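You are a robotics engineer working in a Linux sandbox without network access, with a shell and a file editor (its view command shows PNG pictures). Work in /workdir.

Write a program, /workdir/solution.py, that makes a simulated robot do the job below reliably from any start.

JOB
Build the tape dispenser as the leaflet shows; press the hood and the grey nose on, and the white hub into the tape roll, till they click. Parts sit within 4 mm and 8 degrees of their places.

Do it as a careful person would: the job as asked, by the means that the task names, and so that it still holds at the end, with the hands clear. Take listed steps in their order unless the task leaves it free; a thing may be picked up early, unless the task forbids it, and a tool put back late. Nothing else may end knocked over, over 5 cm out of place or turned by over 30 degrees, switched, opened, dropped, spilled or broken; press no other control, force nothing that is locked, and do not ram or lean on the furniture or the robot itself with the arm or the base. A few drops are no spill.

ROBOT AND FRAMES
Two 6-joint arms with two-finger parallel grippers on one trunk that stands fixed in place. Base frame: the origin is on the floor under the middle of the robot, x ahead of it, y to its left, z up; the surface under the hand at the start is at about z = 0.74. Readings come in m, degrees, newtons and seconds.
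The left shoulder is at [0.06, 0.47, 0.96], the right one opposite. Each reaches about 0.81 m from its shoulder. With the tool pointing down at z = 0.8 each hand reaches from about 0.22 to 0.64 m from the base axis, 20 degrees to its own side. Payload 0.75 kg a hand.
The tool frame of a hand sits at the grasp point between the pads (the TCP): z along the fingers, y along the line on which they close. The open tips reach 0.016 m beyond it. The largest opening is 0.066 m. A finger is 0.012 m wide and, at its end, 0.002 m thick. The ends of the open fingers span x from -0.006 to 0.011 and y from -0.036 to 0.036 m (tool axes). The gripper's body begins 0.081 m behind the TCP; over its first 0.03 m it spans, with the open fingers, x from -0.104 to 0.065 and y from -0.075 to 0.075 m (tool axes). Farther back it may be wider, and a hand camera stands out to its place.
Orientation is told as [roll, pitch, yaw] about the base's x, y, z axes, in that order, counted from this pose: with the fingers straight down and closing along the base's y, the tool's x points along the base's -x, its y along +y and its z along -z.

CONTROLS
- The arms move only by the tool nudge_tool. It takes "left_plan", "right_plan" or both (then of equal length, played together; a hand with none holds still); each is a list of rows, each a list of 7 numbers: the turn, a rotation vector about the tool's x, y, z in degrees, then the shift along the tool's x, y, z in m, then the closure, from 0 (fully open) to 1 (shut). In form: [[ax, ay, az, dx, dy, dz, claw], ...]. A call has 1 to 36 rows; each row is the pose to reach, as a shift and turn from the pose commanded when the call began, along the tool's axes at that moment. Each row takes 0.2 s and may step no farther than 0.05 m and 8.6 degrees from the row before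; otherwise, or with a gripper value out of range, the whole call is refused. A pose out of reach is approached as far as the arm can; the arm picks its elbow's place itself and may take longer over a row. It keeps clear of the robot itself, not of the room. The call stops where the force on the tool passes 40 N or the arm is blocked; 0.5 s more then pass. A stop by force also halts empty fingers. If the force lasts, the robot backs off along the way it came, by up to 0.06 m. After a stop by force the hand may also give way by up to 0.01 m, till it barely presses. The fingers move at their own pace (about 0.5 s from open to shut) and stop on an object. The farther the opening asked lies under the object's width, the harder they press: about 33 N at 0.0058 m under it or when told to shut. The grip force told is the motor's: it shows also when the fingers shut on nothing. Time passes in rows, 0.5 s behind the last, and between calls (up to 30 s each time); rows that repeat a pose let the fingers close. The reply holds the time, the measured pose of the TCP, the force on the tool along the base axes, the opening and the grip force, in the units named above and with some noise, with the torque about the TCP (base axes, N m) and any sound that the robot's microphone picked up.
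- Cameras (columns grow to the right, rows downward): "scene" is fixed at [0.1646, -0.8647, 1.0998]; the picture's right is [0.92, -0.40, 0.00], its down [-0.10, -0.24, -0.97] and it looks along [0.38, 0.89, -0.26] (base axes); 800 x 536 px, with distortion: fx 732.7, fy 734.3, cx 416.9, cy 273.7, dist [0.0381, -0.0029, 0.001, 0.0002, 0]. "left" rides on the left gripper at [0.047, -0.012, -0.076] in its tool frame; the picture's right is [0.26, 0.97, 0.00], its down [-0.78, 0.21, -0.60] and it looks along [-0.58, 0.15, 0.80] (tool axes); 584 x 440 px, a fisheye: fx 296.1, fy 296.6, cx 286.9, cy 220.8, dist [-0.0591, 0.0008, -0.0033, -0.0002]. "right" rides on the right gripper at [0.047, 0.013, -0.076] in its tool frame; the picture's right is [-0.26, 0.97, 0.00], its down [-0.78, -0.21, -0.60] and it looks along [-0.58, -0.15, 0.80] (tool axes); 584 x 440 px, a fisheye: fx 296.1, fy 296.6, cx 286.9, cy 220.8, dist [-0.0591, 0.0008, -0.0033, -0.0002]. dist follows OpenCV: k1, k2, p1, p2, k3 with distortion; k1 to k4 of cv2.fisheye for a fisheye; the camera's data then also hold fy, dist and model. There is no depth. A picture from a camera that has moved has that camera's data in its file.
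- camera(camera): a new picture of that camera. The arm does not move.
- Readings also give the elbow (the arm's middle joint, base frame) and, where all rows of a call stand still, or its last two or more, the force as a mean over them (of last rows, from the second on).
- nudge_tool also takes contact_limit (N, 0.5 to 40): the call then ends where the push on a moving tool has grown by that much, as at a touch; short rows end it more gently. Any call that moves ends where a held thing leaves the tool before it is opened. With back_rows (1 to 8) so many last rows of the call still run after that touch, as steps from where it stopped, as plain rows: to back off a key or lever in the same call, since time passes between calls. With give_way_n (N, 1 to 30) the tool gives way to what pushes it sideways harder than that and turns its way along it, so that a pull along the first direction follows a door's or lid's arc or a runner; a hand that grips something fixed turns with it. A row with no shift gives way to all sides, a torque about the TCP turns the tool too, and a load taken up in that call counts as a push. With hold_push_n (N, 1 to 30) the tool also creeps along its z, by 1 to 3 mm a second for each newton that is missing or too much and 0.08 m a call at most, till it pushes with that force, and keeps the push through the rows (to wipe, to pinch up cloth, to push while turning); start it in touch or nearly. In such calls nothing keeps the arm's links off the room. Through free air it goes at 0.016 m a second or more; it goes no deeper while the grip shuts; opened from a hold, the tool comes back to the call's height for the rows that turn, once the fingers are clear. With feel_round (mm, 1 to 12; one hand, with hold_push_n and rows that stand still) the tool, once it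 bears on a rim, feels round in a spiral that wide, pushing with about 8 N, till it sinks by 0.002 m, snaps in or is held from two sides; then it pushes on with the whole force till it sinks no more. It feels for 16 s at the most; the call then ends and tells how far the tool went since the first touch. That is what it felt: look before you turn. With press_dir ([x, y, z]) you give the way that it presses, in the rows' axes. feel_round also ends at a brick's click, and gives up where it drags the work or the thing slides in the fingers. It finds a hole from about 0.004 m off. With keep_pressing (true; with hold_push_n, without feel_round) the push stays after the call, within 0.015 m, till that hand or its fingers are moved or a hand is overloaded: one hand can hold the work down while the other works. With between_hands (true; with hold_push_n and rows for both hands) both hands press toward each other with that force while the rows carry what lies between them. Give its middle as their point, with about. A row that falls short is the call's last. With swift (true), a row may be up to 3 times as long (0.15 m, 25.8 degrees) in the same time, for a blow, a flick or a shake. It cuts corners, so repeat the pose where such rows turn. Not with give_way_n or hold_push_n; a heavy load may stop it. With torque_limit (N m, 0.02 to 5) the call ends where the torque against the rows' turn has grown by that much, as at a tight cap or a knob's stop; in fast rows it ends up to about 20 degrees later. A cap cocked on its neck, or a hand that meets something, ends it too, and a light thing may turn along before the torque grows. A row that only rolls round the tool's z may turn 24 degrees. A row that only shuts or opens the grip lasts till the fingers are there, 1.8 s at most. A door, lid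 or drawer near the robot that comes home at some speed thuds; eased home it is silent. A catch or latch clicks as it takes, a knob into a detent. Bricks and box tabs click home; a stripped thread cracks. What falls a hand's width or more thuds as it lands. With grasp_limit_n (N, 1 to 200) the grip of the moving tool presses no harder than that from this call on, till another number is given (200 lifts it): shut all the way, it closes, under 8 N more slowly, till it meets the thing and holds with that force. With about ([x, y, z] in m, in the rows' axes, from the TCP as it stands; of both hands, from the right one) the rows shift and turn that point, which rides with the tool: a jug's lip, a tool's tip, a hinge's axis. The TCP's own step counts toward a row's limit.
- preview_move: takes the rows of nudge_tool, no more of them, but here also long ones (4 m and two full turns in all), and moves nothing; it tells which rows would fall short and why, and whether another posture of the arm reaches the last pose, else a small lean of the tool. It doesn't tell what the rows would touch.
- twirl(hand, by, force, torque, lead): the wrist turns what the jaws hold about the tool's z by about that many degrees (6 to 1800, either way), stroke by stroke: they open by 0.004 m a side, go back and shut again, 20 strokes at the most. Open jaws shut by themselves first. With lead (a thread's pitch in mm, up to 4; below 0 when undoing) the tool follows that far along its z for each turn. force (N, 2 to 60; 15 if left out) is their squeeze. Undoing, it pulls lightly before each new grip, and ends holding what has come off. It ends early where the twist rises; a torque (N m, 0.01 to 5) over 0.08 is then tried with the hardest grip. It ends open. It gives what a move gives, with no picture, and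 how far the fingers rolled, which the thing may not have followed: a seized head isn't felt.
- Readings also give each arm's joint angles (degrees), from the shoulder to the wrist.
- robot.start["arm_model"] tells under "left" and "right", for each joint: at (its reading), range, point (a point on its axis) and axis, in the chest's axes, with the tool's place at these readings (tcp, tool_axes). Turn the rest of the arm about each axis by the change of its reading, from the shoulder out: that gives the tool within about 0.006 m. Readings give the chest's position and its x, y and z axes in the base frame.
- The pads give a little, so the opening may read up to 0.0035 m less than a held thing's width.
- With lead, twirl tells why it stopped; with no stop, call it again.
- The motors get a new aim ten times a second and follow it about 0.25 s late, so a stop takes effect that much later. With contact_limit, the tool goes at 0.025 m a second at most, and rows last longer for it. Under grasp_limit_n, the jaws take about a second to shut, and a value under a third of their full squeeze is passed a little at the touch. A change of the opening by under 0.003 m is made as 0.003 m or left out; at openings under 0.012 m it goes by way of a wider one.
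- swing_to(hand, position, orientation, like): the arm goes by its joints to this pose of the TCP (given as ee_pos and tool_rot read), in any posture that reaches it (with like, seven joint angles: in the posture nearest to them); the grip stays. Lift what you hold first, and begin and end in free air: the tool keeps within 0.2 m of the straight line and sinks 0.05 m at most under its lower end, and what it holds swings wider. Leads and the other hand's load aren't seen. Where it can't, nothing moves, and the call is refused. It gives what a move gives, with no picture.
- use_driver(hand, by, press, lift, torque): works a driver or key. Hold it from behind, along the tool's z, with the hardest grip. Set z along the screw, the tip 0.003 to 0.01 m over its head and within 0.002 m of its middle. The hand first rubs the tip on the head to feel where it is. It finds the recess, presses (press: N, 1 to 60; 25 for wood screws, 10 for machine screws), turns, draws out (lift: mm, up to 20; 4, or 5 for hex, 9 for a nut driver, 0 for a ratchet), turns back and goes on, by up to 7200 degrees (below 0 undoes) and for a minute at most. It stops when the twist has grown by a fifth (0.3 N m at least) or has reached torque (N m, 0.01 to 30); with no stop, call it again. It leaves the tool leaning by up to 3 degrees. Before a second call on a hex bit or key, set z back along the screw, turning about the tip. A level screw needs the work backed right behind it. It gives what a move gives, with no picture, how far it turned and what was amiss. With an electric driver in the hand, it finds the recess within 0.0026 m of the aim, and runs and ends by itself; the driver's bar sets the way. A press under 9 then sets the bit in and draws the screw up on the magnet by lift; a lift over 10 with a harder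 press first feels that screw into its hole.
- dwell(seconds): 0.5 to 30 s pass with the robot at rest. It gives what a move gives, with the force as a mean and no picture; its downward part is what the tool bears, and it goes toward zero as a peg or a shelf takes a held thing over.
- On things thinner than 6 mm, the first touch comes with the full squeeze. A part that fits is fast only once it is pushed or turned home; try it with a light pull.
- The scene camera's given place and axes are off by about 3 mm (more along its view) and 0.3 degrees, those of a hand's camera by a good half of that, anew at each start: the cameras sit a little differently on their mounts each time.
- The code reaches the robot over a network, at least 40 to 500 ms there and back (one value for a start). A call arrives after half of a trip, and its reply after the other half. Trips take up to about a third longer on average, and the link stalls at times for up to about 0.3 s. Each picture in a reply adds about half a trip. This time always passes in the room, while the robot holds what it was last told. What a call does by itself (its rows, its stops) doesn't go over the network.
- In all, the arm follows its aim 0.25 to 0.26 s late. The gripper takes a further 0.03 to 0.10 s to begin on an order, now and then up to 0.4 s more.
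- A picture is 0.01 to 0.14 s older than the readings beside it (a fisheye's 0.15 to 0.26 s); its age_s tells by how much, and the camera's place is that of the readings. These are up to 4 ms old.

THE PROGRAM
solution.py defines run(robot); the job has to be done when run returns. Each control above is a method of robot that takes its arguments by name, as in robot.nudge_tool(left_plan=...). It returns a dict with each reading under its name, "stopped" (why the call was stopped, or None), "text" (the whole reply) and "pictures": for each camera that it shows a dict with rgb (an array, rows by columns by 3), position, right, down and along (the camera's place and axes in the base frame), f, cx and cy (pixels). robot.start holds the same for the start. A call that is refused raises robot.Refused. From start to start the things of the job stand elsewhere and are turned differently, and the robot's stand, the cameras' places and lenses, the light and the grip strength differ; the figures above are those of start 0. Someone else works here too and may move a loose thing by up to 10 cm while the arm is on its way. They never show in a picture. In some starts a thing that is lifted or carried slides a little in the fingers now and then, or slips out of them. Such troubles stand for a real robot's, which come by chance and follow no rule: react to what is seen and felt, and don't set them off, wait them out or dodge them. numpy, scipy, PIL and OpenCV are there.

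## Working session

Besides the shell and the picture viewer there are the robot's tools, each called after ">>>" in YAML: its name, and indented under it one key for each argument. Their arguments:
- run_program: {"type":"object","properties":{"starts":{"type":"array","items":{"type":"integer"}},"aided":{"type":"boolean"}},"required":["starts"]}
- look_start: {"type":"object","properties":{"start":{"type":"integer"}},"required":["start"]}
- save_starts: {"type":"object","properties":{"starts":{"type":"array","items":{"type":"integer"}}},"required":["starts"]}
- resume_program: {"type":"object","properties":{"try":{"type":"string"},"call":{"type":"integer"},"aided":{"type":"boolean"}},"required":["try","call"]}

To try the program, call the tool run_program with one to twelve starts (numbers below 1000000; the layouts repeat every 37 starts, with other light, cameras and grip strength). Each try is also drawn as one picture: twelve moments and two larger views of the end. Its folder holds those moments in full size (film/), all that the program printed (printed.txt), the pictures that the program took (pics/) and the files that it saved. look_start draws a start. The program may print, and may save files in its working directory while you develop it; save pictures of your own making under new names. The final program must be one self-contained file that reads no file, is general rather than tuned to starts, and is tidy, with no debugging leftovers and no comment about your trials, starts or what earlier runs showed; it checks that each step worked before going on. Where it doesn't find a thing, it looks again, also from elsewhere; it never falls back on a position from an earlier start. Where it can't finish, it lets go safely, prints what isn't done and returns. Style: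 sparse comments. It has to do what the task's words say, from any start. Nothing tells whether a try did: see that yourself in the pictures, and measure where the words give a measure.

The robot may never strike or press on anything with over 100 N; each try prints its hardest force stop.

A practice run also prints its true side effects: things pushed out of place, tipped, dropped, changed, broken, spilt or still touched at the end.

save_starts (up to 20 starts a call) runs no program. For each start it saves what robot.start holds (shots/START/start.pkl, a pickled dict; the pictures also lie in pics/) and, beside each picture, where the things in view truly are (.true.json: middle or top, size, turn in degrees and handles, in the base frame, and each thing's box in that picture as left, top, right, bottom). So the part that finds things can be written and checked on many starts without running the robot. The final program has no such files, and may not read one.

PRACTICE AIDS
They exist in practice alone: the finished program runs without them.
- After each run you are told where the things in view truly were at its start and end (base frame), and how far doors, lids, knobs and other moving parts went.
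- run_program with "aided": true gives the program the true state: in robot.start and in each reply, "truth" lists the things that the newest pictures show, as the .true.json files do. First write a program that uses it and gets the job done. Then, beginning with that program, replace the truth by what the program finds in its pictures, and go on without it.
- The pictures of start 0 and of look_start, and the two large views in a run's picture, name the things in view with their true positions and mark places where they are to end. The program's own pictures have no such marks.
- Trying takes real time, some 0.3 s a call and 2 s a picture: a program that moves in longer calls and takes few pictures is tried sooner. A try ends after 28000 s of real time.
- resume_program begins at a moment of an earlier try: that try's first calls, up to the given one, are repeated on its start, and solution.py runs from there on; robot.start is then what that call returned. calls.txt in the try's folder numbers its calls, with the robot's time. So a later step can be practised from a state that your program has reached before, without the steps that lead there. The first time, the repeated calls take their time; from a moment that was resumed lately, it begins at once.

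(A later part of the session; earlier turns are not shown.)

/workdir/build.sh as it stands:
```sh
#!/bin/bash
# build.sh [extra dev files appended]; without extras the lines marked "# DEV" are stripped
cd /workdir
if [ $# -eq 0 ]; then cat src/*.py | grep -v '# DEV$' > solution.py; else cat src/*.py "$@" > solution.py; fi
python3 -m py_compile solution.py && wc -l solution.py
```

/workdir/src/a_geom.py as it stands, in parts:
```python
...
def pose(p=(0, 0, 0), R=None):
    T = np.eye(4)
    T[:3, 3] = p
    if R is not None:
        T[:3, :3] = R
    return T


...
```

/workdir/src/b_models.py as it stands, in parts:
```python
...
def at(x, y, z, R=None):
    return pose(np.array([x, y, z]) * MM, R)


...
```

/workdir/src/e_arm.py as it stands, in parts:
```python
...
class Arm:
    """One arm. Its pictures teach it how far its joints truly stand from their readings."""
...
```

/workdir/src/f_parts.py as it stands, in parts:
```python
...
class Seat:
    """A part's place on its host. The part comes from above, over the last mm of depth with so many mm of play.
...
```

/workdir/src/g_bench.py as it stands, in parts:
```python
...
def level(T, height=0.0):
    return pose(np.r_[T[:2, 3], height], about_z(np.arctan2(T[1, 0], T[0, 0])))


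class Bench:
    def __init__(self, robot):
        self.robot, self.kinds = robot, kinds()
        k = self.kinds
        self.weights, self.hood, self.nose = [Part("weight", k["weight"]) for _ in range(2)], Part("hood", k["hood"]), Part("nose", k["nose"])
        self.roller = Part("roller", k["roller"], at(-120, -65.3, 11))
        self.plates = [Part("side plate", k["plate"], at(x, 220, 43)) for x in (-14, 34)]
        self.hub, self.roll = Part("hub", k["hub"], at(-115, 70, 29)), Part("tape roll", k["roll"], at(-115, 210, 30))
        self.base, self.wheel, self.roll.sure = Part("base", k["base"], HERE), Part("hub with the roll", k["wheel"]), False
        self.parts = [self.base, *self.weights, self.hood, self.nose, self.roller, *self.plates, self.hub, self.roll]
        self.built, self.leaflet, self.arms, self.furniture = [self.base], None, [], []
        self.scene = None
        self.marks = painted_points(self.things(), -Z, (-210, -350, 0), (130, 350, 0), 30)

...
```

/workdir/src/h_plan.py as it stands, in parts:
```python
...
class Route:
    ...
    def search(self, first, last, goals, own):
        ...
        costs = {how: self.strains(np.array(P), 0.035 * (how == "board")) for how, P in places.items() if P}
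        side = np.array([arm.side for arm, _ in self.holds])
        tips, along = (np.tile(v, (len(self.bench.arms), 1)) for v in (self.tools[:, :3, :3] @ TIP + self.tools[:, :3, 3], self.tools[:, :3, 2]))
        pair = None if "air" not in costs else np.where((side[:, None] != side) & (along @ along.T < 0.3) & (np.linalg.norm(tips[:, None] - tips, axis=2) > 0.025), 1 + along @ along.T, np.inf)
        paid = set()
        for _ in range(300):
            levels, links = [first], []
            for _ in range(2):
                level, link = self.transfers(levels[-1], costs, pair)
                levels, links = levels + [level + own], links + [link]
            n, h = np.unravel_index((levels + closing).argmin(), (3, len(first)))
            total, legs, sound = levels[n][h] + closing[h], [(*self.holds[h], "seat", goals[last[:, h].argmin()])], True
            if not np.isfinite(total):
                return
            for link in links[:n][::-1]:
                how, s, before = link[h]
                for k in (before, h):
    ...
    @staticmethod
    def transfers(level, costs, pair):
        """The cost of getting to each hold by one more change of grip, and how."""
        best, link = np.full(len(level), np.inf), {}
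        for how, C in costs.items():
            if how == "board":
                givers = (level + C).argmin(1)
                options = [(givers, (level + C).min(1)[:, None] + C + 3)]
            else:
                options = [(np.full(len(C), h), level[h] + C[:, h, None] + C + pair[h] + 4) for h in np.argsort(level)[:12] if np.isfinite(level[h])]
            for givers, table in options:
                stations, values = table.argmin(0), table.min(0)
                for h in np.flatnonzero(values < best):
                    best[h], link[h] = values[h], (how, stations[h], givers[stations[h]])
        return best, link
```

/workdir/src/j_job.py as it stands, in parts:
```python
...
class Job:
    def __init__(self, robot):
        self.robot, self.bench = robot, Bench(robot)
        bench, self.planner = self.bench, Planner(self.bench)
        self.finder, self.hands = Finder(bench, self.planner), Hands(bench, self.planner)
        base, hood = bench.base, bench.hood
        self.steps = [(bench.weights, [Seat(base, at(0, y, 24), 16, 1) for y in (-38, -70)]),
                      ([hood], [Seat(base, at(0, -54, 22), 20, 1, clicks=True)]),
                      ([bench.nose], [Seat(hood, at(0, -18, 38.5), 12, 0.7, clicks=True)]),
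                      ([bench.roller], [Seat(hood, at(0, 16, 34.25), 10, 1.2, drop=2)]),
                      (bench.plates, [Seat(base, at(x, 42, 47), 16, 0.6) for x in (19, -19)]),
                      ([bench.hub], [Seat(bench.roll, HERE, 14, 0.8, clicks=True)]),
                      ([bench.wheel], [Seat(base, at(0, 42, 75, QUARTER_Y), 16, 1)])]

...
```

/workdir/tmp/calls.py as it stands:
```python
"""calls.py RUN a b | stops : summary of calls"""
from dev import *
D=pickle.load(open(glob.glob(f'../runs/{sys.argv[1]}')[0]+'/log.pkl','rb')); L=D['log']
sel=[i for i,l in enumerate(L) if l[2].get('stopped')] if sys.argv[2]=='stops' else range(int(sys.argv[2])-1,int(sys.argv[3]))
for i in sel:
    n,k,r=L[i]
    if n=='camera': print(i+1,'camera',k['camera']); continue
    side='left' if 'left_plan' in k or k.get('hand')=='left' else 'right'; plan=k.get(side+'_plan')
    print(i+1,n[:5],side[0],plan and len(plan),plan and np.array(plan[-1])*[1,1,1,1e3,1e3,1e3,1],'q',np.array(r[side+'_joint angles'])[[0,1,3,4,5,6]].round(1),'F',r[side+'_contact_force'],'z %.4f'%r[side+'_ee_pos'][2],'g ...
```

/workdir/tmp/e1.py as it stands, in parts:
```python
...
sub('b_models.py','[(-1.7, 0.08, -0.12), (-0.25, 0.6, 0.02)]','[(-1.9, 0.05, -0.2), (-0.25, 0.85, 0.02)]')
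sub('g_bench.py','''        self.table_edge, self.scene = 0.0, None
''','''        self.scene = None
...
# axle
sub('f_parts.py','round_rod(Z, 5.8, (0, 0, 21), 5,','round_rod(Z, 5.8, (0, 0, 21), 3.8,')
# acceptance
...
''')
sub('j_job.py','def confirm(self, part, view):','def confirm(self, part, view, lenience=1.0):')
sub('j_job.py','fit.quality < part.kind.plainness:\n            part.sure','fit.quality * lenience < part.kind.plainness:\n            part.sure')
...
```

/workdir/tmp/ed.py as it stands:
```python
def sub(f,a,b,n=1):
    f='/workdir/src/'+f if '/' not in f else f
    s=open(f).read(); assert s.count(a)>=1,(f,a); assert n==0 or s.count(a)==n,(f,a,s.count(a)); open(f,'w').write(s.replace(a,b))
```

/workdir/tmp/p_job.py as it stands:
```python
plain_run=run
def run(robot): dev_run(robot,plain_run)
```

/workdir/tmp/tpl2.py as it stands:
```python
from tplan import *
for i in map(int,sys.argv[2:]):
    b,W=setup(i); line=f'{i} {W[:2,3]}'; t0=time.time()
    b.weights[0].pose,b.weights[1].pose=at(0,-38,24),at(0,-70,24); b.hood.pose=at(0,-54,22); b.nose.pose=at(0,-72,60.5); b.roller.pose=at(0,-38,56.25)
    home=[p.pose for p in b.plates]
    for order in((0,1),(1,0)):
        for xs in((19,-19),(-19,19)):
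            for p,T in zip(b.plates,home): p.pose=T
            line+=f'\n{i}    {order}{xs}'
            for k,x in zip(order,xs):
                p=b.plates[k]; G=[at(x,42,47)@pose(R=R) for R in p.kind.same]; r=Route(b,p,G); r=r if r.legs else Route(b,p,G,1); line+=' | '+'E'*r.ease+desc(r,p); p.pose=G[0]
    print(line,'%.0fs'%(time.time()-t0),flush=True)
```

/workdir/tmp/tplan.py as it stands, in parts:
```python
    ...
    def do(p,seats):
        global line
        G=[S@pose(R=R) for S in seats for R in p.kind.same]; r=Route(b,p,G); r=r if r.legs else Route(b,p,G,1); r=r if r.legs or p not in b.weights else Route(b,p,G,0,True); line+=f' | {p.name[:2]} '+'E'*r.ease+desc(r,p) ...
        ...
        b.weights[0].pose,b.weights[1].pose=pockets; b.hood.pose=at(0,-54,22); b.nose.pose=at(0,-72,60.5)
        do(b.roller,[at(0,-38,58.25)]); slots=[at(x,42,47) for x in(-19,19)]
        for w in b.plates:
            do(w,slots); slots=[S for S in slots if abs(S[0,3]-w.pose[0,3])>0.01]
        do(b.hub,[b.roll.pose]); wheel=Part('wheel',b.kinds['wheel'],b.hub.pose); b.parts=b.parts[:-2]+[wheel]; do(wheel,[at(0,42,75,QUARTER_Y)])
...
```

```bash
cd /workdir/tmp && cat > e3.py <<'EOF'
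from ed import sub
sub('h_plan.py','self.transfers(levels[-1], costs, pair)','self.transfers(levels[-1], costs, pair, closing)')
sub('h_plan.py','def transfers(level, costs, pair):','def transfers(level, costs, pair, closing):')
sub('h_plan.py','''                options = [(np.full(len(C), h), level[h] + C[:, h, None] + C + pair[h] + 4) for h in np.argsort(level)[:12] if np.isfinite(level[h])]''','''                promising = {*np.argsort(level)[:6], *np.argsort(level + (pair + closing).min(1))[:8]}
                options = [(np.full(len(C), h), level[h] + C[:, h, None] + C + pair[h] + 4) for h in promising if np.isfinite(level[h])]''')
sub('j_job.py','''                      (bench.plates, [Seat(base, at(x, 42, 47), 16, 0.6) for x in (19, -19)]),
''','''                      *[([plate], [Seat(base, at(x, 42, 47), 16, 0.6)]) for plate, x in zip(bench.plates, (19, -19))],
''')
sub('f_parts.py' if False else 'g_bench.py','at(x, 220, 43)) for x in (-14, 34)]','at(x, 220, 43)) for x in (34, -14)]')
sub('/workdir/tmp/tplan.py','''slots=[at(x,42,47) for x in(-19,19)]
        for w in b.plates:
            do(w,slots); slots=[S for S in slots if abs(S[0,3]-w.pose[0,3])>0.01]''','''slots=[at(x,42,47) for x in(19,-19)]
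        for w,S in zip(b.plates,slots): do(w,[S])''')
EOF
python3 e3.py; timeout 570 ./both.sh tpl2.py b 0 26;  timeout 570 ./both.sh tplan.py b 0 2 4 6 9 16 23 26 29 1 3 12
```

```text
0 [ 0.55 -0.07]
0    (0, 1)(19, -19) | 10.0 L6:50>58a,R6:46>50s | 2.5 L6:50>50s
0    (0, 1)(-19, 19) | 3.9 L6:50>50s | 9.6 L6:30>28a,R6:55>50s
0    (1, 0)(19, -19) | 9.6 L6:30>28a,R6:55>50s | 2.7 L6:50>50s
0    (1, 0)(-19, 19) | 2.5 L6:50>50s | 10.0 L6:50>58a,R6:46>50s 9s
26 [ 0.55 -0.02]
26    (0, 1)(19, -19) | 4.2 L6:50>50s | 1.4 L6:50>50s
26    (0, 1)(-19, 19) | 2.5 L6:30>30s | 2.9 L6:50>50s
26    (1, 0)(19, -19) | 4.1 L6:50>50s | 1.4 L6:50>50s
26    (1, 0)(-19, 19) | 1.4 L6:50>50s | 2.9 L6:50>50s 5s
0 [ 0.55 -0.07] | ro 2.8 R14:20>20s | si 10.0 L6:50>58a,R6:46>50s | si 2.5 L6:50>50s | hu 1.1 L6:12>12s | wh 6.8 L6:0>50a,R17:41>50s 5s
1 [0.5  0.08] | ro 2.0 L14:10>22s | si 0.2 L6:20>20s | si 0.1 L6:10>10s | hu 0.2 L6:0>0s | wh 8.5 L6:0>50a,R17:41>60s 6s
2 [ 0.55 -0.07] | ro 2.8 R14:20>20s | si 10.0 L6:50>58a,R6:46>50s | si 2.5 L6:50>50s | hu 1.1 L6:12>12s | wh 6.8 L6:0>50a,R17:41>50s 5s
3 [0.5  0.03] | ro 3.3 L14:20>28s | si 0.5 L6:30>30s | si 0.2 L6:20>20s | hu 0.2 L6:0>0s | wh 7.1 L6:0>50a,R17:41>60s 5s
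4 [0.45 0.08] | ro 1.6 L14:0>20s | si 0.1 L6:10>10s | si 0.1 L6:10>10s | hu 0.2 L6:0>0s | wh 6.9 L6:0>50a,R17:41>60s 6s
6 [0.5  0.03] | ro 3.3 L14:20>28s | si 0.5 L6:30>30s | si 0.2 L6:20>20s | hu 0.2 L6:0>0s | wh 7.1 L6:0>50a,R17:41>60s 6s
9 [ 0.55 -0.02] | ro 3.9 R14:20>22s | si 4.2 L6:50>50s | si 1.4 L6:50>50s | hu 0.4 L6:12>12s | wh 7.6 L6:0>50a,R17:41>60s 4s
12 [0.45 0.03] | ro 2.6 L14:10>22s | si 0.2 L6:20>20s | si 0.1 L6:10>10s | hu 0.2 L6:0>0s | wh 6.5 L6:0>50a,R17:41>50s 6s
16 [0.55 0.03] | ro 5.1 L14:30>36s | si 2.6 L6:30>30s | si 0.7 L6:40>40s | hu 0.2 L6:0>0s | wh 10.9 L6:0>50a,R17:41>60s 5s
23 [0.55 0.08] | ro 2.8 L14:20>28s | si 1.2 L6:30>30s | si 0.4 L6:30>30s | hu 0.2 L6:0>0s | wh 12.0 L6:0>44a,R17:46>45a,L17:35>40s 5s
26 [ 0.55 -0.02] | ro 3.9 R14:20>22s | si 4.2 L6:50>50s | si 1.4 L6:50>50s | hu 0.4 L6:12>12s | wh 7.6 L6:0>50a,R17:41>60s 4s
29 [0.55 0.03] | ro 5.1 L14:30>36s | si 2.6 L6:30>30s | si 0.7 L6:40>40s | hu 0.2 L6:0>0s | wh 10.9 L6:0>50a,R17:41>60s 5s
```

```bash
cd /workdir && ./build.sh tmp/rec.py tmp/p_job.py
```

```text
2168 solution.py
```

>>> run_program:
  starts: [0,16,23,6,26,28,1,13]

```text
start 0: the program ran to its end; ended at 942 s after 402 calls; force stops 20, the hardest at 40 N; side effects: none; picture: runs/015_start0/film.png
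truly, at the start (base frame, m): side plate middle [0.536, 0.15, 0.792], turned -90.0 degrees; iron weight middle [0.644, -0.369, 0.767], turned -148.0 degrees; side plate middle [0.584, 0.15, 0.792], turned -90.0 degrees; iron weight middle [0.644, -0.014, 0.767], turned 92.0 degrees; guide roller middle [0.43, -0.136, 0.76], turned -90.0 degrees; tape hub middle [0.435, 0.0, 0.778], turned -90.0 degrees; weight hood middle [0.53, -0.366, 0.77], turned 180.0 degrees; grey tape nose middle [0.378, -0.308, 0.757], turned -19.0 degrees; new tape roll middle [0.435, 0.14, 0.779], turned -90.0 degrees; dispenser work board middle [0.51, -0.07, 0.758], turned -90.0 degrees; dispenser base middle [0.55, -0.07, 0.76], turned -90.0 degrees
truly, at the end (base frame, m): side plate middle [0.53, -0.029, 0.796], turned -89.0 degrees; side plate middle [0.568, -0.028, 0.796], turned -90.0 degrees; guide roller middle [0.548, -0.108, 0.805], turned -89.0 degrees; tape hub middle [0.55, -0.028, 0.824], turned -89.0 degrees; weight hood middle [0.55, -0.124, 0.792], turned -90.0 degrees; grey tape nose middle [0.55, -0.142, 0.81], turned -90.0 degrees; new tape roll middle [0.55, -0.028, 0.824], turned -89.0 degrees
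s way.
Trying again, as the right arm was stopped on its way.
Trying again, as the right arm was stopped on its way.
Trying again, as the right arm was stopped on its way.
Trying again, as the right arm was stopped on its way.
Trying again, as the right arm was stopped on its way.
Trying again, as the right arm was stopped on its way.
Trying again, as the right arm was stopped on its way.
The tape dispenser is built.

start 16: the program ran to its end; ended at 880 s after 429 calls; force stops 38, the hardest at 40 N; side effects: none; picture: runs/015_start16/film.png
truly, at the start (base frame, m): side plate middle [0.536, 0.25, 0.792], turned -90.0 degrees; iron weight middle [0.683, 0.122, 0.752], turned -22.0 degrees; side plate middle [0.584, 0.25, 0.792], turned -90.0 degrees; iron weight middle [0.664, -0.035, 0.763], turned 128.0 degrees; guide roller middle [0.43, -0.036, 0.76], turned -90.0 degrees; tape hub middle [0.435, 0.1, 0.778], turned -90.0 degrees; weight hood middle [0.398, -0.237, 0.77], turned 99.0 degrees; grey tape nose middle [0.401, 0.003, 0.757], turned 92.0 degrees; new tape roll middle [0.435, 0.24, 0.779], turned -90.0 degrees; dispenser work board middle [0.51, 0.03, 0.758], turned -90.0 degrees; dispenser base middle [0.55, 0.03, 0.76], turned -90.0 degrees
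truly, at the end (base frame, m): side plate middle [0.532, 0.072, 0.796], turned -90.0 degrees; side plate middle [0.569, 0.073, 0.796], turned -90.0 degrees; guide roller middle [0.551, -0.008, 0.805], turned -89.0 degrees; tape hub middle [0.55, 0.073, 0.824], turned 90.0 degrees; weight hood middle [0.55, -0.024, 0.792], turned -90.0 degrees; grey tape nose middle [0.55, -0.042, 0.81], turned -90.0 degrees; new tape roll middle [0.55, 0.073, 0.824], turned -90.0 degrees
 on its way.
Trying again, as the right arm was stopped on its way.
Trying again, as the left arm was stopped on its way.
Trying again, as the left arm was stopped on its way.
Trying again, as the left arm was stopped on its way.
Trying again, as the left arm was stopped on its way.
Trying again, as the left arm was stopped on its way.
Trying again, as the left arm was stopped on its way.
The tape dispenser is built.

start 23: the program ran to its end; ended at 812 s after 440 calls; force stops 19, the hardest at 40 N; side effects: none; picture: runs/015_start23/film.png
truly, at the start (base frame, m): side plate middle [0.536, 0.3, 0.792], turned -90.0 degrees; iron weight middle [0.632, 0.182, 0.767], turned 42.0 degrees; side plate middle [0.584, 0.3, 0.792], turned -90.0 degrees; iron weight middle [0.649, -0.043, 0.767], turned 172.0 degrees; guide roller middle [0.43, 0.014, 0.76], turned -90.0 degrees; tape hub middle [0.435, 0.15, 0.778], turned -90.0 degrees; weight hood middle [0.349, -0.126, 0.767], turned 137.0 degrees; grey tape nose middle [0.438, -0.038, 0.757], turned 60.0 degrees; new tape roll middle [0.435, 0.29, 0.779], turned -90.0 degrees; dispenser work board middle [0.51, 0.08, 0.758], turned -90.0 degrees; dispenser base middle [0.55, 0.08, 0.76], turned -90.0 degrees
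truly, at the end (base frame, m): side plate middle [0.53, 0.122, 0.796], turned -90.0 degrees; side plate middle [0.568, 0.122, 0.796], turned -90.0 degrees; guide roller middle [0.549, 0.043, 0.805], turned -90.0 degrees; tape hub middle [0.549, 0.122, 0.824], turned 90.0 degrees; weight hood middle [0.549, 0.027, 0.792], turned -90.0 degrees; grey tape nose middle [0.549, 0.009, 0.81], turned 91.0 degrees; new tape roll middle [0.549, 0.122, 0.824], turned 90.0 degrees
s way.
Trying again, as the right arm was stopped on its way.
Trying again, as the right arm was stopped on its way.
Trying again, as the right arm was stopped on its way.
Trying again, as the right arm was stopped on its way.
Trying again, as the right arm was stopped on its way.
Trying again, as the right arm was stopped on its way.
Trying again, as the right arm was stopped on its way.
The tape dispenser is built.

start 6: the program ran to its end; ended at 664 s after 334 calls; force stops 0; side effects: none; picture: runs/015_start6/film.png
truly, at the start (base frame, m): side plate middle [0.486, 0.25, 0.792], turned -90.0 degrees; iron weight middle [0.621, -0.067, 0.763], turned 66.0 degrees; side plate middle [0.534, 0.25, 0.792], turned -90.0 degrees; iron weight middle [0.625, -0.135, 0.758], turned 14.0 degrees; guide roller middle [0.38, -0.035, 0.76], turned -90.0 degrees; tape hub middle [0.385, 0.1, 0.778], turned -90.0 degrees; weight hood middle [0.31, -0.189, 0.768], turned 146.0 degrees; grey tape nose middle [0.479, -0.177, 0.757], turned 25.0 degrees; new tape roll middle [0.385, 0.24, 0.779], turned -90.0 degrees; dispenser work board middle [0.46, 0.03, 0.758], turned -90.0 degrees; dispenser base middle [0.5, 0.03, 0.76], turned -90.0 degrees
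truly, at the end (base frame, m): side plate middle [0.482, 0.07, 0.796], turned -90.0 degrees; side plate middle [0.52, 0.07, 0.796], turned -90.0 degrees; guide roller middle [0.5, -0.01, 0.805], turned -89.0 degrees; tape hub middle [0.5, 0.07, 0.824], turned 90.0 degrees; weight hood middle [0.501, -0.026, 0.792], turned -90.0 degrees; grey tape nose middle [0.501, -0.044, 0.81], turned -90.0 degrees; new tape roll middle [0.5, 0.07, 0.824], turned 90.0 degrees; black plastic sleeve middle [0.625, -0.467, 0.761], turned -90.0 degrees
The tape dispenser is built.

start 26: the program ran to its end; ended at 906 s after 460 calls; force stops 28, the hardest at 40 N; side effects: none; picture: runs/015_start26/film.png
truly, at the start (base frame, m): side plate middle [0.536, 0.2, 0.792], turned -90.0 degrees; iron weight middle [0.645, 0.068, 0.767], turned 98.0 degrees; side plate middle [0.584, 0.2, 0.792], turned -90.0 degrees; iron weight middle [0.671, -0.136, 0.762], turned -99.0 degrees; guide roller middle [0.43, -0.085, 0.76], turned -90.0 degrees; tape hub middle [0.435, 0.05, 0.778], turned -90.0 degrees; weight hood middle [0.517, -0.216, 0.77], turned -72.0 degrees; grey tape nose middle [0.341, 0.158, 0.748], turned -174.0 degrees; new tape roll middle [0.435, 0.19, 0.779], turned -90.0 degrees; dispenser work board middle [0.51, -0.02, 0.758], turned -90.0 degrees; dispenser base middle [0.55, -0.02, 0.76], turned -90.0 degrees
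truly, at the end (base frame, m): side plate middle [0.532, 0.022, 0.796], turned -90.0 degrees; side plate middle [0.57, 0.022, 0.796], turned -90.0 degrees; guide roller middle [0.551, -0.058, 0.805], turned -90.0 degrees; tape hub middle [0.552, 0.023, 0.824], turned 90.0 degrees; weight hood middle [0.551, -0.074, 0.792], turned -90.0 degrees; grey tape nose middle [0.551, -0.092, 0.81], turned -90.0 degrees; new tape roll middle [0.552, 0.023, 0.824], turned -90.0 degrees
d on its way.
Trying again, as the left arm was stopped on its way.
Trying again, as the left arm was stopped on its way.
Trying again, as the left arm was stopped on its way.
Trying again, as the left arm was stopped on its way.
Trying again, as the left arm was stopped on its way.
Trying again, as the left arm was stopped on its way.
Trying again, as the left arm was stopped on its way.
The tape dispenser is built.

start 28: the program ran to its end; ended at 733 s after 400 calls; force stops 3, the hardest at 40 N; side effects: none; picture: runs/015_start28/film.png
truly, at the start (base frame, m): side plate middle [0.436, 0.15, 0.792], turned -90.0 degrees; iron weight middle [0.585, 0.036, 0.752], turned 17.0 degrees; side plate middle [0.484, 0.15, 0.792], turned -90.0 degrees; iron weight middle [0.521, -0.091, 0.767], turned 68.0 degrees; guide roller middle [0.33, -0.136, 0.76], turned -90.0 degrees; tape hub middle [0.335, 0.0, 0.778], turned -90.0 degrees; weight hood middle [0.316, -0.328, 0.77], turned 178.0 degrees; grey tape nose middle [0.299, -0.27, 0.757], turned -118.0 degrees; new tape roll middle [0.335, 0.14, 0.779], turned -90.0 degrees; dispenser base middle [0.45, -0.07, 0.76], turned -90.0 degrees; dispenser work board middle [0.41, -0.07, 0.758], turned -90.0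 degrees; tape dispenser leaflet middle [0.74, -0.079, 0.873], turned -95.0 degrees
truly, at the end (base frame, m): side plate middle [0.431, -0.028, 0.796], turned -90.0 degrees; side plate middle [0.469, -0.027, 0.796], turned -90.0 degrees; guide roller middle [0.451, -0.108, 0.805], turned -90.0 degrees; tape hub middle [0.45, -0.027, 0.824], turned -90.0 degrees; weight hood middle [0.45, -0.124, 0.792], turned -90.0 degrees; grey tape nose middle [0.45, -0.142, 0.81], turned -90.0 degrees; new tape roll middle [0.45, -0.027, 0.824], turned 90.0 degrees; bright steel tab middle [0.575, -0.531, 0.764], turned -90.0 degrees; black plastic sleeve middle [0.575, -0.567, 0.761], turned -90.0 degrees; rusty reject tab middle [0.575, -0.603, 0.764], turned -90.0 degrees; bright steel tab middle [0.575, -0.639, 0.764], turned -90.0 degrees; black plastic sleeve middle [0.625, -0.549, 0.761], turned -90.0 degrees
Trying again, as the left arm was stopped on its way.
Trying again, as the left arm was stopped on its way.
Trying again, as the right arm was stopped on its way.
The weight has fallen.
The tape dispenser is built.

start 1: the program ran to its end; ended at 925 s after 452 calls; force stops 14, the hardest at 40 N; side effects: td hub on the floor; td hub is still touched; picture: runs/015_start1/film.png
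truly, at the start (base frame, m): side plate middle [0.486, 0.3, 0.792], turned -90.0 degrees; iron weight middle [0.576, 0.018, 0.767], turned -178.0 degrees; side plate middle [0.534, 0.3, 0.792], turned -90.0 degrees; iron weight middle [0.618, -0.136, 0.763], turned 75.0 degrees; guide roller middle [0.38, 0.014, 0.76], turned -90.0 degrees; tape hub middle [0.385, 0.15, 0.778], turned -90.0 degrees; weight hood middle [0.429, -0.184, 0.77], turned 60.0 degrees; grey tape nose middle [0.506, -0.276, 0.748], turned 10.0 degrees; new tape roll middle [0.385, 0.29, 0.779], turned -90.0 degrees; dispenser base middle [0.5, 0.08, 0.76], turned -90.0 degrees; dispenser work board middle [0.46, 0.08, 0.758], turned -90.0 degrees
truly, at the end (base frame, m): side plate middle [0.48, 0.121, 0.796], turned 90.0 degrees; side plate middle [0.518, 0.122, 0.796], turned -90.0 degrees; guide roller middle [0.498, 0.042, 0.805], turned -91.0 degrees; tape hub middle [0.078, 0.165, 0.071], turned 130.0 degrees; weight hood middle [0.498, 0.026, 0.792], turned -90.0 degrees; grey tape nose middle [0.498, 0.008, 0.81], turned -91.0 degrees; new tape roll middle [0.384, 0.29, 0.779], turned -90.0 degrees; rusty reject tab middle [0.625, -0.453, 0.764], turned -90.0 degrees; black plastic sleeve middle [0.625, -0.417, 0.761], turned -90.0 degrees; bright steel tab middle [0.625, -0.381, 0.764], turned -90.0 degrees

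    fits = [self.bench.identify(part, place, self.views) for place in self.bench.suspects(part, self.views, 3)
            ~~~~~~~~~~~~~~~~~~~^^^^^^^^^^^^^^^^^^^^^^^^^
  File "solution.py", line 1373, in identify
    x, y, _ = apply(fits[0].pose, kind.middle)
                    ~~~~^^^
IndexError: list index out of range
Stopping, as list index out of range.
Not done: fitting the hub, fitting the hub with the roll.

start 13: the program ran to its end; ended at 678 s after 358 calls; force stops 2, the hardest at 40 N; side effects: none; picture: runs/015_start13/film.png
truly, at the start (base frame, m): side plate middle [0.486, 0.2, 0.792], turned -90.0 degrees; iron weight middle [0.613, -0.185, 0.764], turned -138.0 degrees; side plate middle [0.534, 0.2, 0.792], turned -90.0 degrees; iron weight middle [0.586, 0.015, 0.767], turned 33.0 degrees; guide roller middle [0.38, -0.085, 0.76], turned -90.0 degrees; tape hub middle [0.385, 0.05, 0.778], turned -90.0 degrees; weight hood middle [0.295, -0.111, 0.766], turned 47.0 degrees; grey tape nose middle [0.471, 0.112, 0.757], turned -66.0 degrees; new tape roll middle [0.385, 0.19, 0.779], turned -90.0 degrees; dispenser work board middle [0.46, -0.02, 0.758], turned -90.0 degrees; dispenser base middle [0.5, -0.02, 0.76], turned -90.0 degrees
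truly, at the end (base frame, m): side plate middle [0.481, 0.022, 0.796], turned -90.0 degrees; side plate middle [0.52, 0.023, 0.796], turned -90.0 degrees; tape hub middle [0.5, 0.023, 0.824], turned -89.0 degrees; weight hood middle [0.501, -0.073, 0.792], turned -89.0 degrees; new tape roll middle [0.5, 0.023, 0.824], turned -91.0 degrees
Trying again, as the right arm was stopped on its way.
Trying again, as the right arm was stopped on its way.
The tape dispenser is built.
```

```bash
cd /workdir/tmp && sed -n '/hub route/,$p' ../runs/015_start1/trace.txt | cut -c1-150 | head -50; python3 calls.py 015_start1 stops 0 10 | cut -c1-150
```

```text
#442/p127 hub route 0.2 0 [('left', 6, False, 'seat', 0)]
#444/p128   confirm 0.02 220 [ 0.59 -0.39 -0.37  0.48  0.66  0.  ] loc 0.55
Trying again, as the hub is not where it was.
#444/p128 TROUBLE the hub is not where it was
#448/p130  inspect hub 2 (np.float64(-0.23), 0.05, 902, array([  9.16,  -6.83,  12.76, 109.48,   0.47,   2.98]))
#451/p132 survey left 0.166 0.327 1
Traceback (most recent call last):
  File "solution.py", line 2132, in run
    job.build()
    ~~~~~~~~~^^
  File "solution.py", line 2124, in build
    self.install(parts, seats)
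    ~~~~~~~~~~~~^^^^^^^^^^^^^^
  File "solution.py", line 2087, in install
    self.advance(part, [seat for seat in seats if all(p.seat is not seat for p in parts)])
    ~~~~~~~~~~~~^^^^^^^^^^^^^^^^^^^^^^^^^^^^^^^^^^^^^^^^^^^^^^^^^^^^^^^^^^^^^^^^^^^^^^^^^^
  File "solution.py", line 2063, in advance
    return self.finder.find(part, [seat.home(part, HERE if part.pose is None else part.pose) for seat in seats])
           ~~~~~~~~~~~~~~~~^^^^^^^^^^^^^^^^^^^^^^^^^^^^^^^^^^^^^^^^^^^^^^^^^^^^^^^^^^^^^^^^^^^^^^^^^^^^^^^^^^^^^
  File "solution.py", line 1806, in find
    for fit in self.candidates(part)[:2]:
               ~~~~~~~~~~~~~~~^^^^^^
  File "solution.py", line 1770, in candidates
    fits = [self.bench.identify(part, place, self.views) for place in self.bench.suspects(part, self.views, 3)]
            ~~~~~~~~~~~~~~~~~~~^^^^^^^^^^^^^^^^^^^^^^^^^
  File "solution.py", line 1373, in identify
    x, y, _ = apply(fits[0].pose, kind.middle)
                    ~~~~^^^
IndexError: list index out of range
Stopping, as list index out of range.
Not done: fitting the hub, fitting the hub with the roll.
35 nudge l 14 [ -2.74   1.79  -0.86  43.32  11.4  -60.29   1.  ] q [  47.1   66.9   38.8  -29.    53.3 -114.4] F [0.0, 0.4, -0.9] z 0.7749 gap 0.0394 
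37 nudge l 17 [ -1.47   1.06   0.02  28.21   7.43 -39.17   1.  ] q [  47.1   66.8   38.6  -28.8   53.5 -114.5] F [7.3, -7.9, 0.1] z 0.7770 gap 0.0394 
39 nudge l 9 [  -9.55    8.78   -5.41  102.74   31.31 -130.57    1.  ] q [  47.1   66.7   39.1  -28.5   53.5 -114.5] F [2.9, -3.0, -0.9] z 0.7737 gap 
41 nudge l 17 [ -1.47   1.05  -0.13  27.79   7.45 -39.44   1.  ] q [  47.1   65.9   40.6  -28.4   52.9 -114.3] F [-7.9, 9.2, -0.2] z 0.7743 gap 0.0394
43 nudge l 8 [  -9.73    8.86   -5.4   102.07   31.44 -132.47    1.  ] q [  47.1   65.7   39.8  -27.9   53.5 -114.5] F [-11.8, 13.4, -0.8] z 0.7802 ga
45 nudge l 11 [ -4.09   3.38  -1.35  52.52  18.26 -68.61   1.  ] q [  47.1   65.6   39.4  -27.6   53.9 -114.9] F [-10.2, 11.5, 0.2] z 0.7839 gap 0.039
47 nudge l 8 [  -9.26    8.3    -5.01   95.32   30.66 -125.28    1.  ] q [  47.1   65.8   40.4  -27.3   53.9 -114.8] F [-15.3, 17.2, 0.2] z 0.7742 gap
49 nudge l 14 [ -3.27   2.61  -0.9   45.16  13.71 -63.78   1.  ] q [  47.    65.2   40.9  -26.6   54.4 -115.6] F [-16.3, 17.1, -0.7] z 0.7773 gap 0.03
51 nudge l 8 [  -9.64    8.63   -5.04   95.14   29.54 -131.46    1.  ] q [  47.1   64.7   41.6  -26.4   54.3 -115.3] F [-2.3, 3.3, -1.0] z 0.7784 gap 
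53 nudge l 11 [ -4.13   3.33  -1.26  49.79  17.46 -69.33   1.  ] q [  47.1   64.4   42.   -25.9   54.5 -116.1] F [-15.0, 16.3, -0.7] z 0.7784 gap 0.03
55 nudge l 8 [  -9.63    8.6    -4.92   92.65   28.62 -131.35    1.  ] q [  47.1   64.1   41.9  -25.4   55.1 -116.2] F [-12.1, 12.9, -0.1] z 0.7810 ga
57 nudge l 11 [ -4.14   3.33  -1.21  48.64  16.74 -70.24   1.  ] q [  47.    64.    42.   -25.1   55.2 -116.6] F [-2.5, 2.3, 0.3] z 0.7806 gap 0.0394 
59 nudge l 8 [  -9.65    8.56   -4.79   90.28   27.99 -131.79    1.  ] q [  47.    63.2   42.6  -24.8   55.5 -116.5] F [-15.2, 17.3, -0.2] z 0.7861 ga
61 nudge l 5 [ -4.17   3.3   -1.16  47.85  16.74 -70.79   1.  ] q [  47.    62.9   41.9  -23.9   57.2 -118.3] F [8.9, -9.5, -0.7] z 0.7909 gap 0.0394 
65 nudge l 21 [  26.95   16.45 -131.24  -17.84   -1.75  -55.58    1.  ] q [30.6 37.1 69.7 53.6 49.5 76. ] F [3.1, -1.3, 0.6] z 0.9526 gap 0.0 thud sto
271 nudge r 3 [0. 0. 0. 0. 0. 0. 1.] q [  35.    52.7   69.1   72.3   44.  -101.8] F [-8.3, -4.0, 0.3] z 0.8245 gap 0.0243  stopped in
```

```bash
cd /workdir/tmp && python3 calls.py 015_start16 36 46 60 | cut -c1-200; python3 calls.py 015_start13 stops 0 60;  python3 calls.py 015_start28 stops 0 60; grep -n -B8 -A8 fallen ../runs/015_start28/trace.txt | cut -c1-150
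```

```text
36 nudge r 3 [0. 0. 0. 0. 0. 0. 1.] q [ 32.6  65.4  48.7  36.1  17.1 -29.1] F [-12.8, -7.3, 7.3] z 0.7871 gap 0.0235  
37 camera right
38 nudge r 17 [  0.14  -1.92  -0.17 -45.42   8.46 -28.42   1.  ] q [ 32.6  64.7  48.7  31.1  19.1 -24. ] F [0.0, -1.6, 0.2] z 0.7890 gap 0.0235  stopped in row 13 (right hand): the force on the tool p
39 nudge r 3 [0. 0. 0. 0. 0. 0. 1.] q [ 32.6  64.7  48.7  31.1  19.1 -24. ] F [-1.6, -1.1, 0.3] z 0.7889 gap 0.0235  
40 nudge r 17 [ -0.13  -2.67  -0.5  -45.93   9.36 -30.23   1.  ] q [ 32.6  64.7  48.1  29.6  19.5 -22.5] F [-0.8, -0.6, -0.3] z 0.7927 gap 0.0235  stopped in row 6 (right hand): the force on the tool 
41 swing r None None q [ 32.6  64.9  48.1  29.4  19.6 -22.3] F [3.3, 2.9, 5.6] z 0.7886 gap 0.0235  
42 nudge r 9 [  -1.37  -13.64   -2.3  -147.21   31.44  -98.68    1.  ] q [ 32.6  64.5  48.7  29.5  19.6 -22.4] F [3.1, 2.8, -0.4] z 0.7890 gap 0.0235  stopped in row 4 (right hand): the force on the t
43 nudge r 3 [0. 0. 0. 0. 0. 0. 1.] q [ 32.6  64.5  48.7  29.7  19.6 -22.5] F [4.6, 3.4, -0.4] z 0.7888 gap 0.0235  
44 nudge r 17 [ -0.28  -2.67  -0.52 -45.43   9.73 -30.61   1.  ] q [ 32.6  64.3  49.   29.2  19.5 -22.4] F [-3.4, -1.9, -0.3] z 0.7894 gap 0.0235  stopped in row 6 (right hand): the force on the tool 
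45 swing r None None q [ 32.5  64.4  49.   29.2  19.5 -22.2] F [0.0, -0.9, 7.1] z 0.7889 gap 0.0235  
46 nudge r 9 [  -1.33  -13.85   -2.29 -148.34   30.89 -100.88    1.  ] q [ 32.6  64.1  49.2  29.3  19.8 -22.8] F [8.8, 3.9, -1.6] z 0.7903 gap 0.0235  stopped in row 5 (right hand): the force on the t
38 nudge r 17 [  0.48   0.78  -0.29  31.98  -0.76 -33.49   1.  ] q [  44.4   63.9   43.4  -11.2   33.5 -164.9] F [-3.2, -2.9, -1.3] z 0.7963 gap 0.0395  stopped in row 12 (right hand): the force on the tool passed
41 nudge r 6 [  0.81   8.02   0.86  77.45  -0.55 -67.64   1.  ] q [  44.4   63.5   43.8  -11.    33.9 -164.7] F [-3.7, -2.8, -1.7] z 0.7970 gap 0.0395  stopped in row 5 (right hand): the force on the tool passed 
237 nudge l 3 [0. 0. 0. 0. 0. 0. 1.] q [ 36.   55.8  51.4  30.2  56.  116.1] F [16.0, -11.2, 2.2] z 0.8202 gap 0.0053  stopped in row 3 (left hand): it sank and bears again, or is
39 nudge l 14 [ -1.78  -2.48   0.81 -46.05   6.74 -57.64   1.  ] q [ 33.4  61.7  50.2  30.5  43.7 -59.3] F [3.5, -2.7, -1.0] z 0.7735 gap 0.0355  stopped in row 9 (left hand): the force on the tool passed i
41 nudge l 17 [ -0.92  -1.08   0.14 -28.62   4.29 -36.82   1.  ] q [ 33.4  61.5  50.5  30.2  43.8 -58.9] F [-10.3, 7.1, -0.9] z 0.7739 gap 0.0355  stopped in row 3 (left hand): the force on the tool passed i
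43 nudge l 6 [ -4.93  -6.76   3.12 -71.89  16.94 -76.91   1.  ] q [ 33.4  59.5  51.   29.8  43.9 -59. ] F [-4.6, 2.7, 2.3] z 0.7929 gap 0.0355  stopped in row 5 (left hand): the force on the tool passed i
106 nudge r 5 [ -2.48   4.34  -1.06  29.15   5.46 -45.76   1.  ] q [ 34.9  43.6  69.8  16.6  46.2 138.3] F [-5.2, -3.4, -0.2] z 0.8351 gap 0.0  stopped in row 1 (right hand): the held thing left the tool;
43-#94/p26   confirm 0.93 108 [-0.05 -0.01  0.39  0.01  0.17  0.05] loc 0.74
44-#97/p27   at grasp [-0.27  1.94 -0.5  -0.22 -0.31  0.33]
45-#101/p28   at grasp [-0.48  0.99  0.78 -0.36 -0.1   0.11]
46-#103/p29   grip 0.8 166 SLID [-0.58  0.05  1.03 -2.94  0.84 -0.85] loc 0.69 gap 0.0395
47-#105/p30   grip 0.39 165  [-0.99 -0.14 -0.55  0.05 -0.23 -0.2 ] loc 0.73 gap 0.0402
48-#105/p30 weight route 0.7 1 [('right', 40, False, 'seat', 20)]
49-Trying again, as the right arm was stopped on its way.
50-#106/p30 TROUBLE the right arm was stopped on its way
51:The weight has fallen.
52-#116/p32  inspect weight 2 (np.float64(1.3), 0.83, 329, array([10.8 , -7.3 , -1.5 , -0.  ,  3.97,  1.92]))
53-#116/p32 weight route 0.6 0 [('right', 40, False, 'seat', 20)]
54-#118/p33   confirm 0.96 111 [-0.13 -0.05  0.3  -0.04  0.01  0.04] loc 0.73
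55-#121/p34   at grasp [ 0.06  1.52 -0.63 -0.04  0.16  0.24]
56-#125/p35   at grasp [ 0.77  1.27  0.62 -0.32  0.09  0.26]
57-#127/p36   grip 0.75 120  [-1.22 -0.25  0.31 -1.16 -0.56 -0.59] loc 0.71 gap 0.0395
58-#129/p37   grip 0.79 120  [-0.06 -0.03  0.12 -0.08 -0.04 -0.05] loc 0.73 gap 0.0395
59-#129/p37 weight route 0.4 1 [('right', 40, False, 'seat', 21)]
```

```bash
cd /workdir/tmp && grep -v "TROUBLE\|Trying again, as the .* arm was stopped" ../runs/015_start1/trace.txt | sed -n '12,75p' | cut -c1-180; python3 calls.py 015_start1 62 70 200 | cut -c1-300
```

```text
#21/p8 weight route 3.9 0 [('left', 40, False, 'seat', 40)]
#25/p9   confirm 0.94 138 [-0.12  0.09  0.18  0.01 -0.18 -0.06] loc 0.67
#28/p10   at grasp [ 0.28 -2.49  0.24 -0.29  0.01  0.12]
#32/p11   at grasp [ 0.25  1.18 -0.39 -0.47 -0.24 -0.18]
#34/p12   grip 0.84 171  [-0.53  0.16  0.65  0.55 -0.54  0.45] loc 0.55 gap 0.0394
#37/p12 weight route 0.6 1 [('left', 40, False, 'seat', 40)]
#41/p12 weight route 0.6 1 [('left', 40, False, 'seat', 40)]
#45/p12 weight route 0.6 1 [('left', 40, False, 'seat', 40)]
#49/p12 weight route 0.6 1 [('left', 40, False, 'seat', 40)]
#53/p12 weight route 0.6 1 [('left', 40, False, 'seat', 40)]
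#57/p12 weight route 0.6 1 [('left', 40, False, 'seat', 40)]
#61/p12 weight route 0.6 1 [('left', 40, False, 'seat', 40)]
The weight has fallen.
#73/p14  inspect weight 2 (np.float64(0.11), 0.04, 206, array([-12.28, -18.08, -17.61,   5.55,  20.49,  12.69]))
#77/p16 survey left 0.143 0.313 1
#77/p16 weight candidates [(np.float64(0.85), 0.69, array([-97.,  42.,  20.])), (np.float64(0.05), 0.11, array([ -98., -337.,   12.])), (np.float64(-0.02), 0.09, array([  48., -338
#83/p18  inspect weight 2 (np.float64(0.9), 0.78, 195, array([  0.11,  -0.52,   0.28, -90.78, 124.71,  92.75]))
#83/p18 weight route 15.8 0 [('right', 52, True, 'board', 30), ('left', 40, False, 'seat', 40)]
#86/p19   confirm 0.61 172 [-0.07 -0.64  0.47 -1.13 -0.62  0.05] loc 0.54
#89/p20   at grasp [-0.29  0.29  1.7  -0.08 -0.45 -0.04]
#93/p21   at grasp [-2.53  1.46 -0.06 -0.01 -0.08 -0.28]
#97/p22   at grasp [-0.85 -0.1   0.48 -0.13 -0.09  0.22]
#98/p22   askew True 0.0354
#99/p23   grip 0.46 164 SLID [-3.3   3.69  3.71 -1.24 -3.33  0.52] loc 0.55 gap 0.0354
#101/p24   grip 0.59 185  [ 0.12  0.31  0.02 -0.24 -0.01 -0.49] loc 0.52 gap 0.0354
#101/p24 weight route 4.6 1 [('right', 36, False, 'board', 22), ('left', 40, False, 'seat', 40)]
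#108/p25   grip 0.82 184 SLID [ 0.68 -0.02  0.04  0.58  4.47  0.27] loc 0.58 gap 0.0354
#113/p26   confirm 0.93 154 [-1.1  -0.21  0.2  -0.27 -0.25 -0.35] loc 0.55
#113/p26 weight route 4.3 0 [('right', 40, False, 'seat', 45)]
#117/p27   confirm 0.97 121 [ 0.86 -0.15 -0.5   0.15  0.17  0.07] loc 0.57
#120/p28   at grasp [ 1.33  0.32  1.21  0.26 -0.14  0.23]
#122/p29   grip 0.86 179  [-0.22 -0.03 -0.17  0.28 -0.07  0.13] loc 0.55 gap 0.0394
#124/p30   grip 0.85 131  [-0.1   0.01  0.07  0.05  0.02 -0.01] loc 0.5 gap 0.0394
#124/p30 weight route 0.9 1 [('right', 40, False, 'seat', 45)]
#128/p31   grip 0.83 178  [-0.07 -0.31  0.37 -0.25 -0.12 -0.03] loc 0.54 gap 0.0394
#130/p32   grip 0.75 178  [ 0.    0.07 -0.04 -0.15 -0.05  0.04] loc 0.54 gap 0.0394
#130/p32   hover [-1.22  0.97 16.22  0.22  0.33 -0.29] foot [1.38 1.14] servo [-0.8   1.27 -1.67]
#132/p33   grip 0.77 178  [-0.02 -0.02  0.06 -0.05  0.06 -0.03] loc 0.55 gap 0.0394
#132/p33   hover [-1.14 -0.95 15.58 -0.13  0.37 -0.11] foot [1.28 1.02] servo [-1.92 -1.2  -2.17]
#134/p34   grip 0.76 178  [ 0.01  0.03 -0.07 -0.1  -0.03  0.03] loc 0.54 gap 0.0394
#134/p34   hover [-0.2   0.67 17.67 -0.07  0.14 -0.2 ] foot [0.29 0.72] servo [-0.89  0.49 -0.48]
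#135/p34   sunk [-1.12 -0.74  9.06 -0.22  0.55 -0.14] [-13.43 -10.16   4.5 ] 
#136/p34   sunk [ 1.36  0.31  1.07  0.07 -0.11 -0.18] [-2.51 -2.69  2.4 ] 
#139/p35   confirm 0.77 114 [ 1.34 -0.16 -0.32 -0.2  -0.46 -0.09] loc 0.58
#139/p35  seated [ 0.17 -0.13 -0.32 -0.2  -0.46 -0.62] False
#147/p37  inspect weight 2 (np.float64(1.41), 0.84, 312, array([ 0.62, -0.32,  0.11,  2.03,  1.6 , -0.55]))
#147/p37 weight route 6.6 0 [('right', 24, False, 'board', 60), ('left', 40, False, 'seat', 20)]
#149/p38   confirm 0.84 175 [-0.41  0.11  0.4  -0.4  -0.21 -0.62] loc 0.64
#152/p39   at grasp [ 1.59 -1.71  0.46  0.08  0.02 -0.  ]
#156/p40   at grasp [-1.92  0.75  1.12  0.08 -0.25  0.19]
#158/p41   grip 0.75 112  [ 0.99 -0.26 -0.6  -0.36  0.19 -0.29] loc 0.74 gap 0.0235
#160/p42   grip 0.88 148  [ 0.01  0.15 -0.11 -0.08 -0.05 -0.17] loc 0.7 gap 0.0235
#160/p42 weight route 4.9 1 [('right', 24, False, 'board', 60), ('left', 40, False, 'seat', 20)]
#165/p43   grip 0.73 149  [ 0.03 -0.01  0.17 -0.06 -0.18 -0.02] loc 0.58 gap 0.0235
#170/p44   confirm 0.81 189 [-0.22 -0.09  0.3   0.03  0.02 -0.25] loc 0.51
#170/p44 weight route 1.3 0 [('left', 40, False, 'seat', 20)]
#174/p45   confirm 0.96 106 [-0.11  0.26  0.24  0.07  0.06  0.08] loc 0.6
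#177/p46   at grasp [-0.32 -2.46  0.75  0.04  0.01  0.17]
#181/p47   at grasp [-2.28 -3.42  1.24  0.54 -0.21  0.25]
#185/p48   at grasp [-1.37 -2.39  0.68  0.23 -0.15 -0.05]
#187/p49   grip 0.88 167  [-1.11  0.14  0.41  0.45 -0.01  0.14] loc 0.46 gap 0.0394
#189/p50   grip 0.89 167  [-0.02  0.01  0.08  0.03 -0.    0.01] loc 0.59 gap 0.0394
#189/p50 weight route 1.2 1 [('left', 40, False, 'seat', 20)]
#194/p51   grip 0.84 165  [-0.19  0.31  0.18  0.08 -0.03  0.05] loc 0.68 gap 0.0394
62 swing l None None q [  47.    63.5   42.4  -23.6   57.1 -118.3] F [-7.3, 7.7, 0.8] z 0.7807 gap 0.0394  
63 nudge l 8 [  -9.48    8.44   -4.59   84.84   24.23 -130.65    1.  ] q [  46.9   53.    42.5  -23.5   57.1 -118.2] F [15.8, -16.9, -5.9] z 0.8999 gap 0.0394  
64 nudge l 22 [  20.9   -33.54 -137.72  -30.57  -16.71  -17.03    1.  ] q [ 37.7  44.7  57.2  19.2  53.2 -10.2] F [17.9, -14.5, -6.1] z 0.8968 gap 0.0394  
65 nudge l 21 [  26.95   16.45 -131.24  -17.84   -1.75  -55.58    1.  ] q [30.6 37.1 69.7 53.6 49.5 76. ] F [3.1, -1.3, 0.6] z 0.9526 gap 0.0 thud stopped in row 18 (left hand): the held thing left the tool; the commanded pose is now the measured one
66 nudge l 3 [0. 0. 0. 0. 0. 0. 1.] q [30.6 37.1 69.7 53.6 49.5 76. ] F [3.0, -1.7, 0.7] z 0.9525 gap 0.0 thud 
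67 swing l None None q [30.6 37.3 69.7 53.4 49.5 76.2] F [0.8, -0.7, 3.4] z 0.9494 gap 0.0  
68 nudge l 9 [-15.45 -23.69  41.68 -39.38  59.18  64.59   0.  ] q [41.6 44.  64.6 14.  50.5 68.7] F [-15.2, 13.8, 1.6] z 0.8565 gap 0.0659  
69 camera left
70 nudge l 4 [  7.09  -1.57   1.37   4.6  -39.61 -69.2    0.  ] q [41.7 39.1 64.9 13.9 50.2 68.4] F [6.0, -6.0, -6.3] z 0.9072 gap 0.0659  
```

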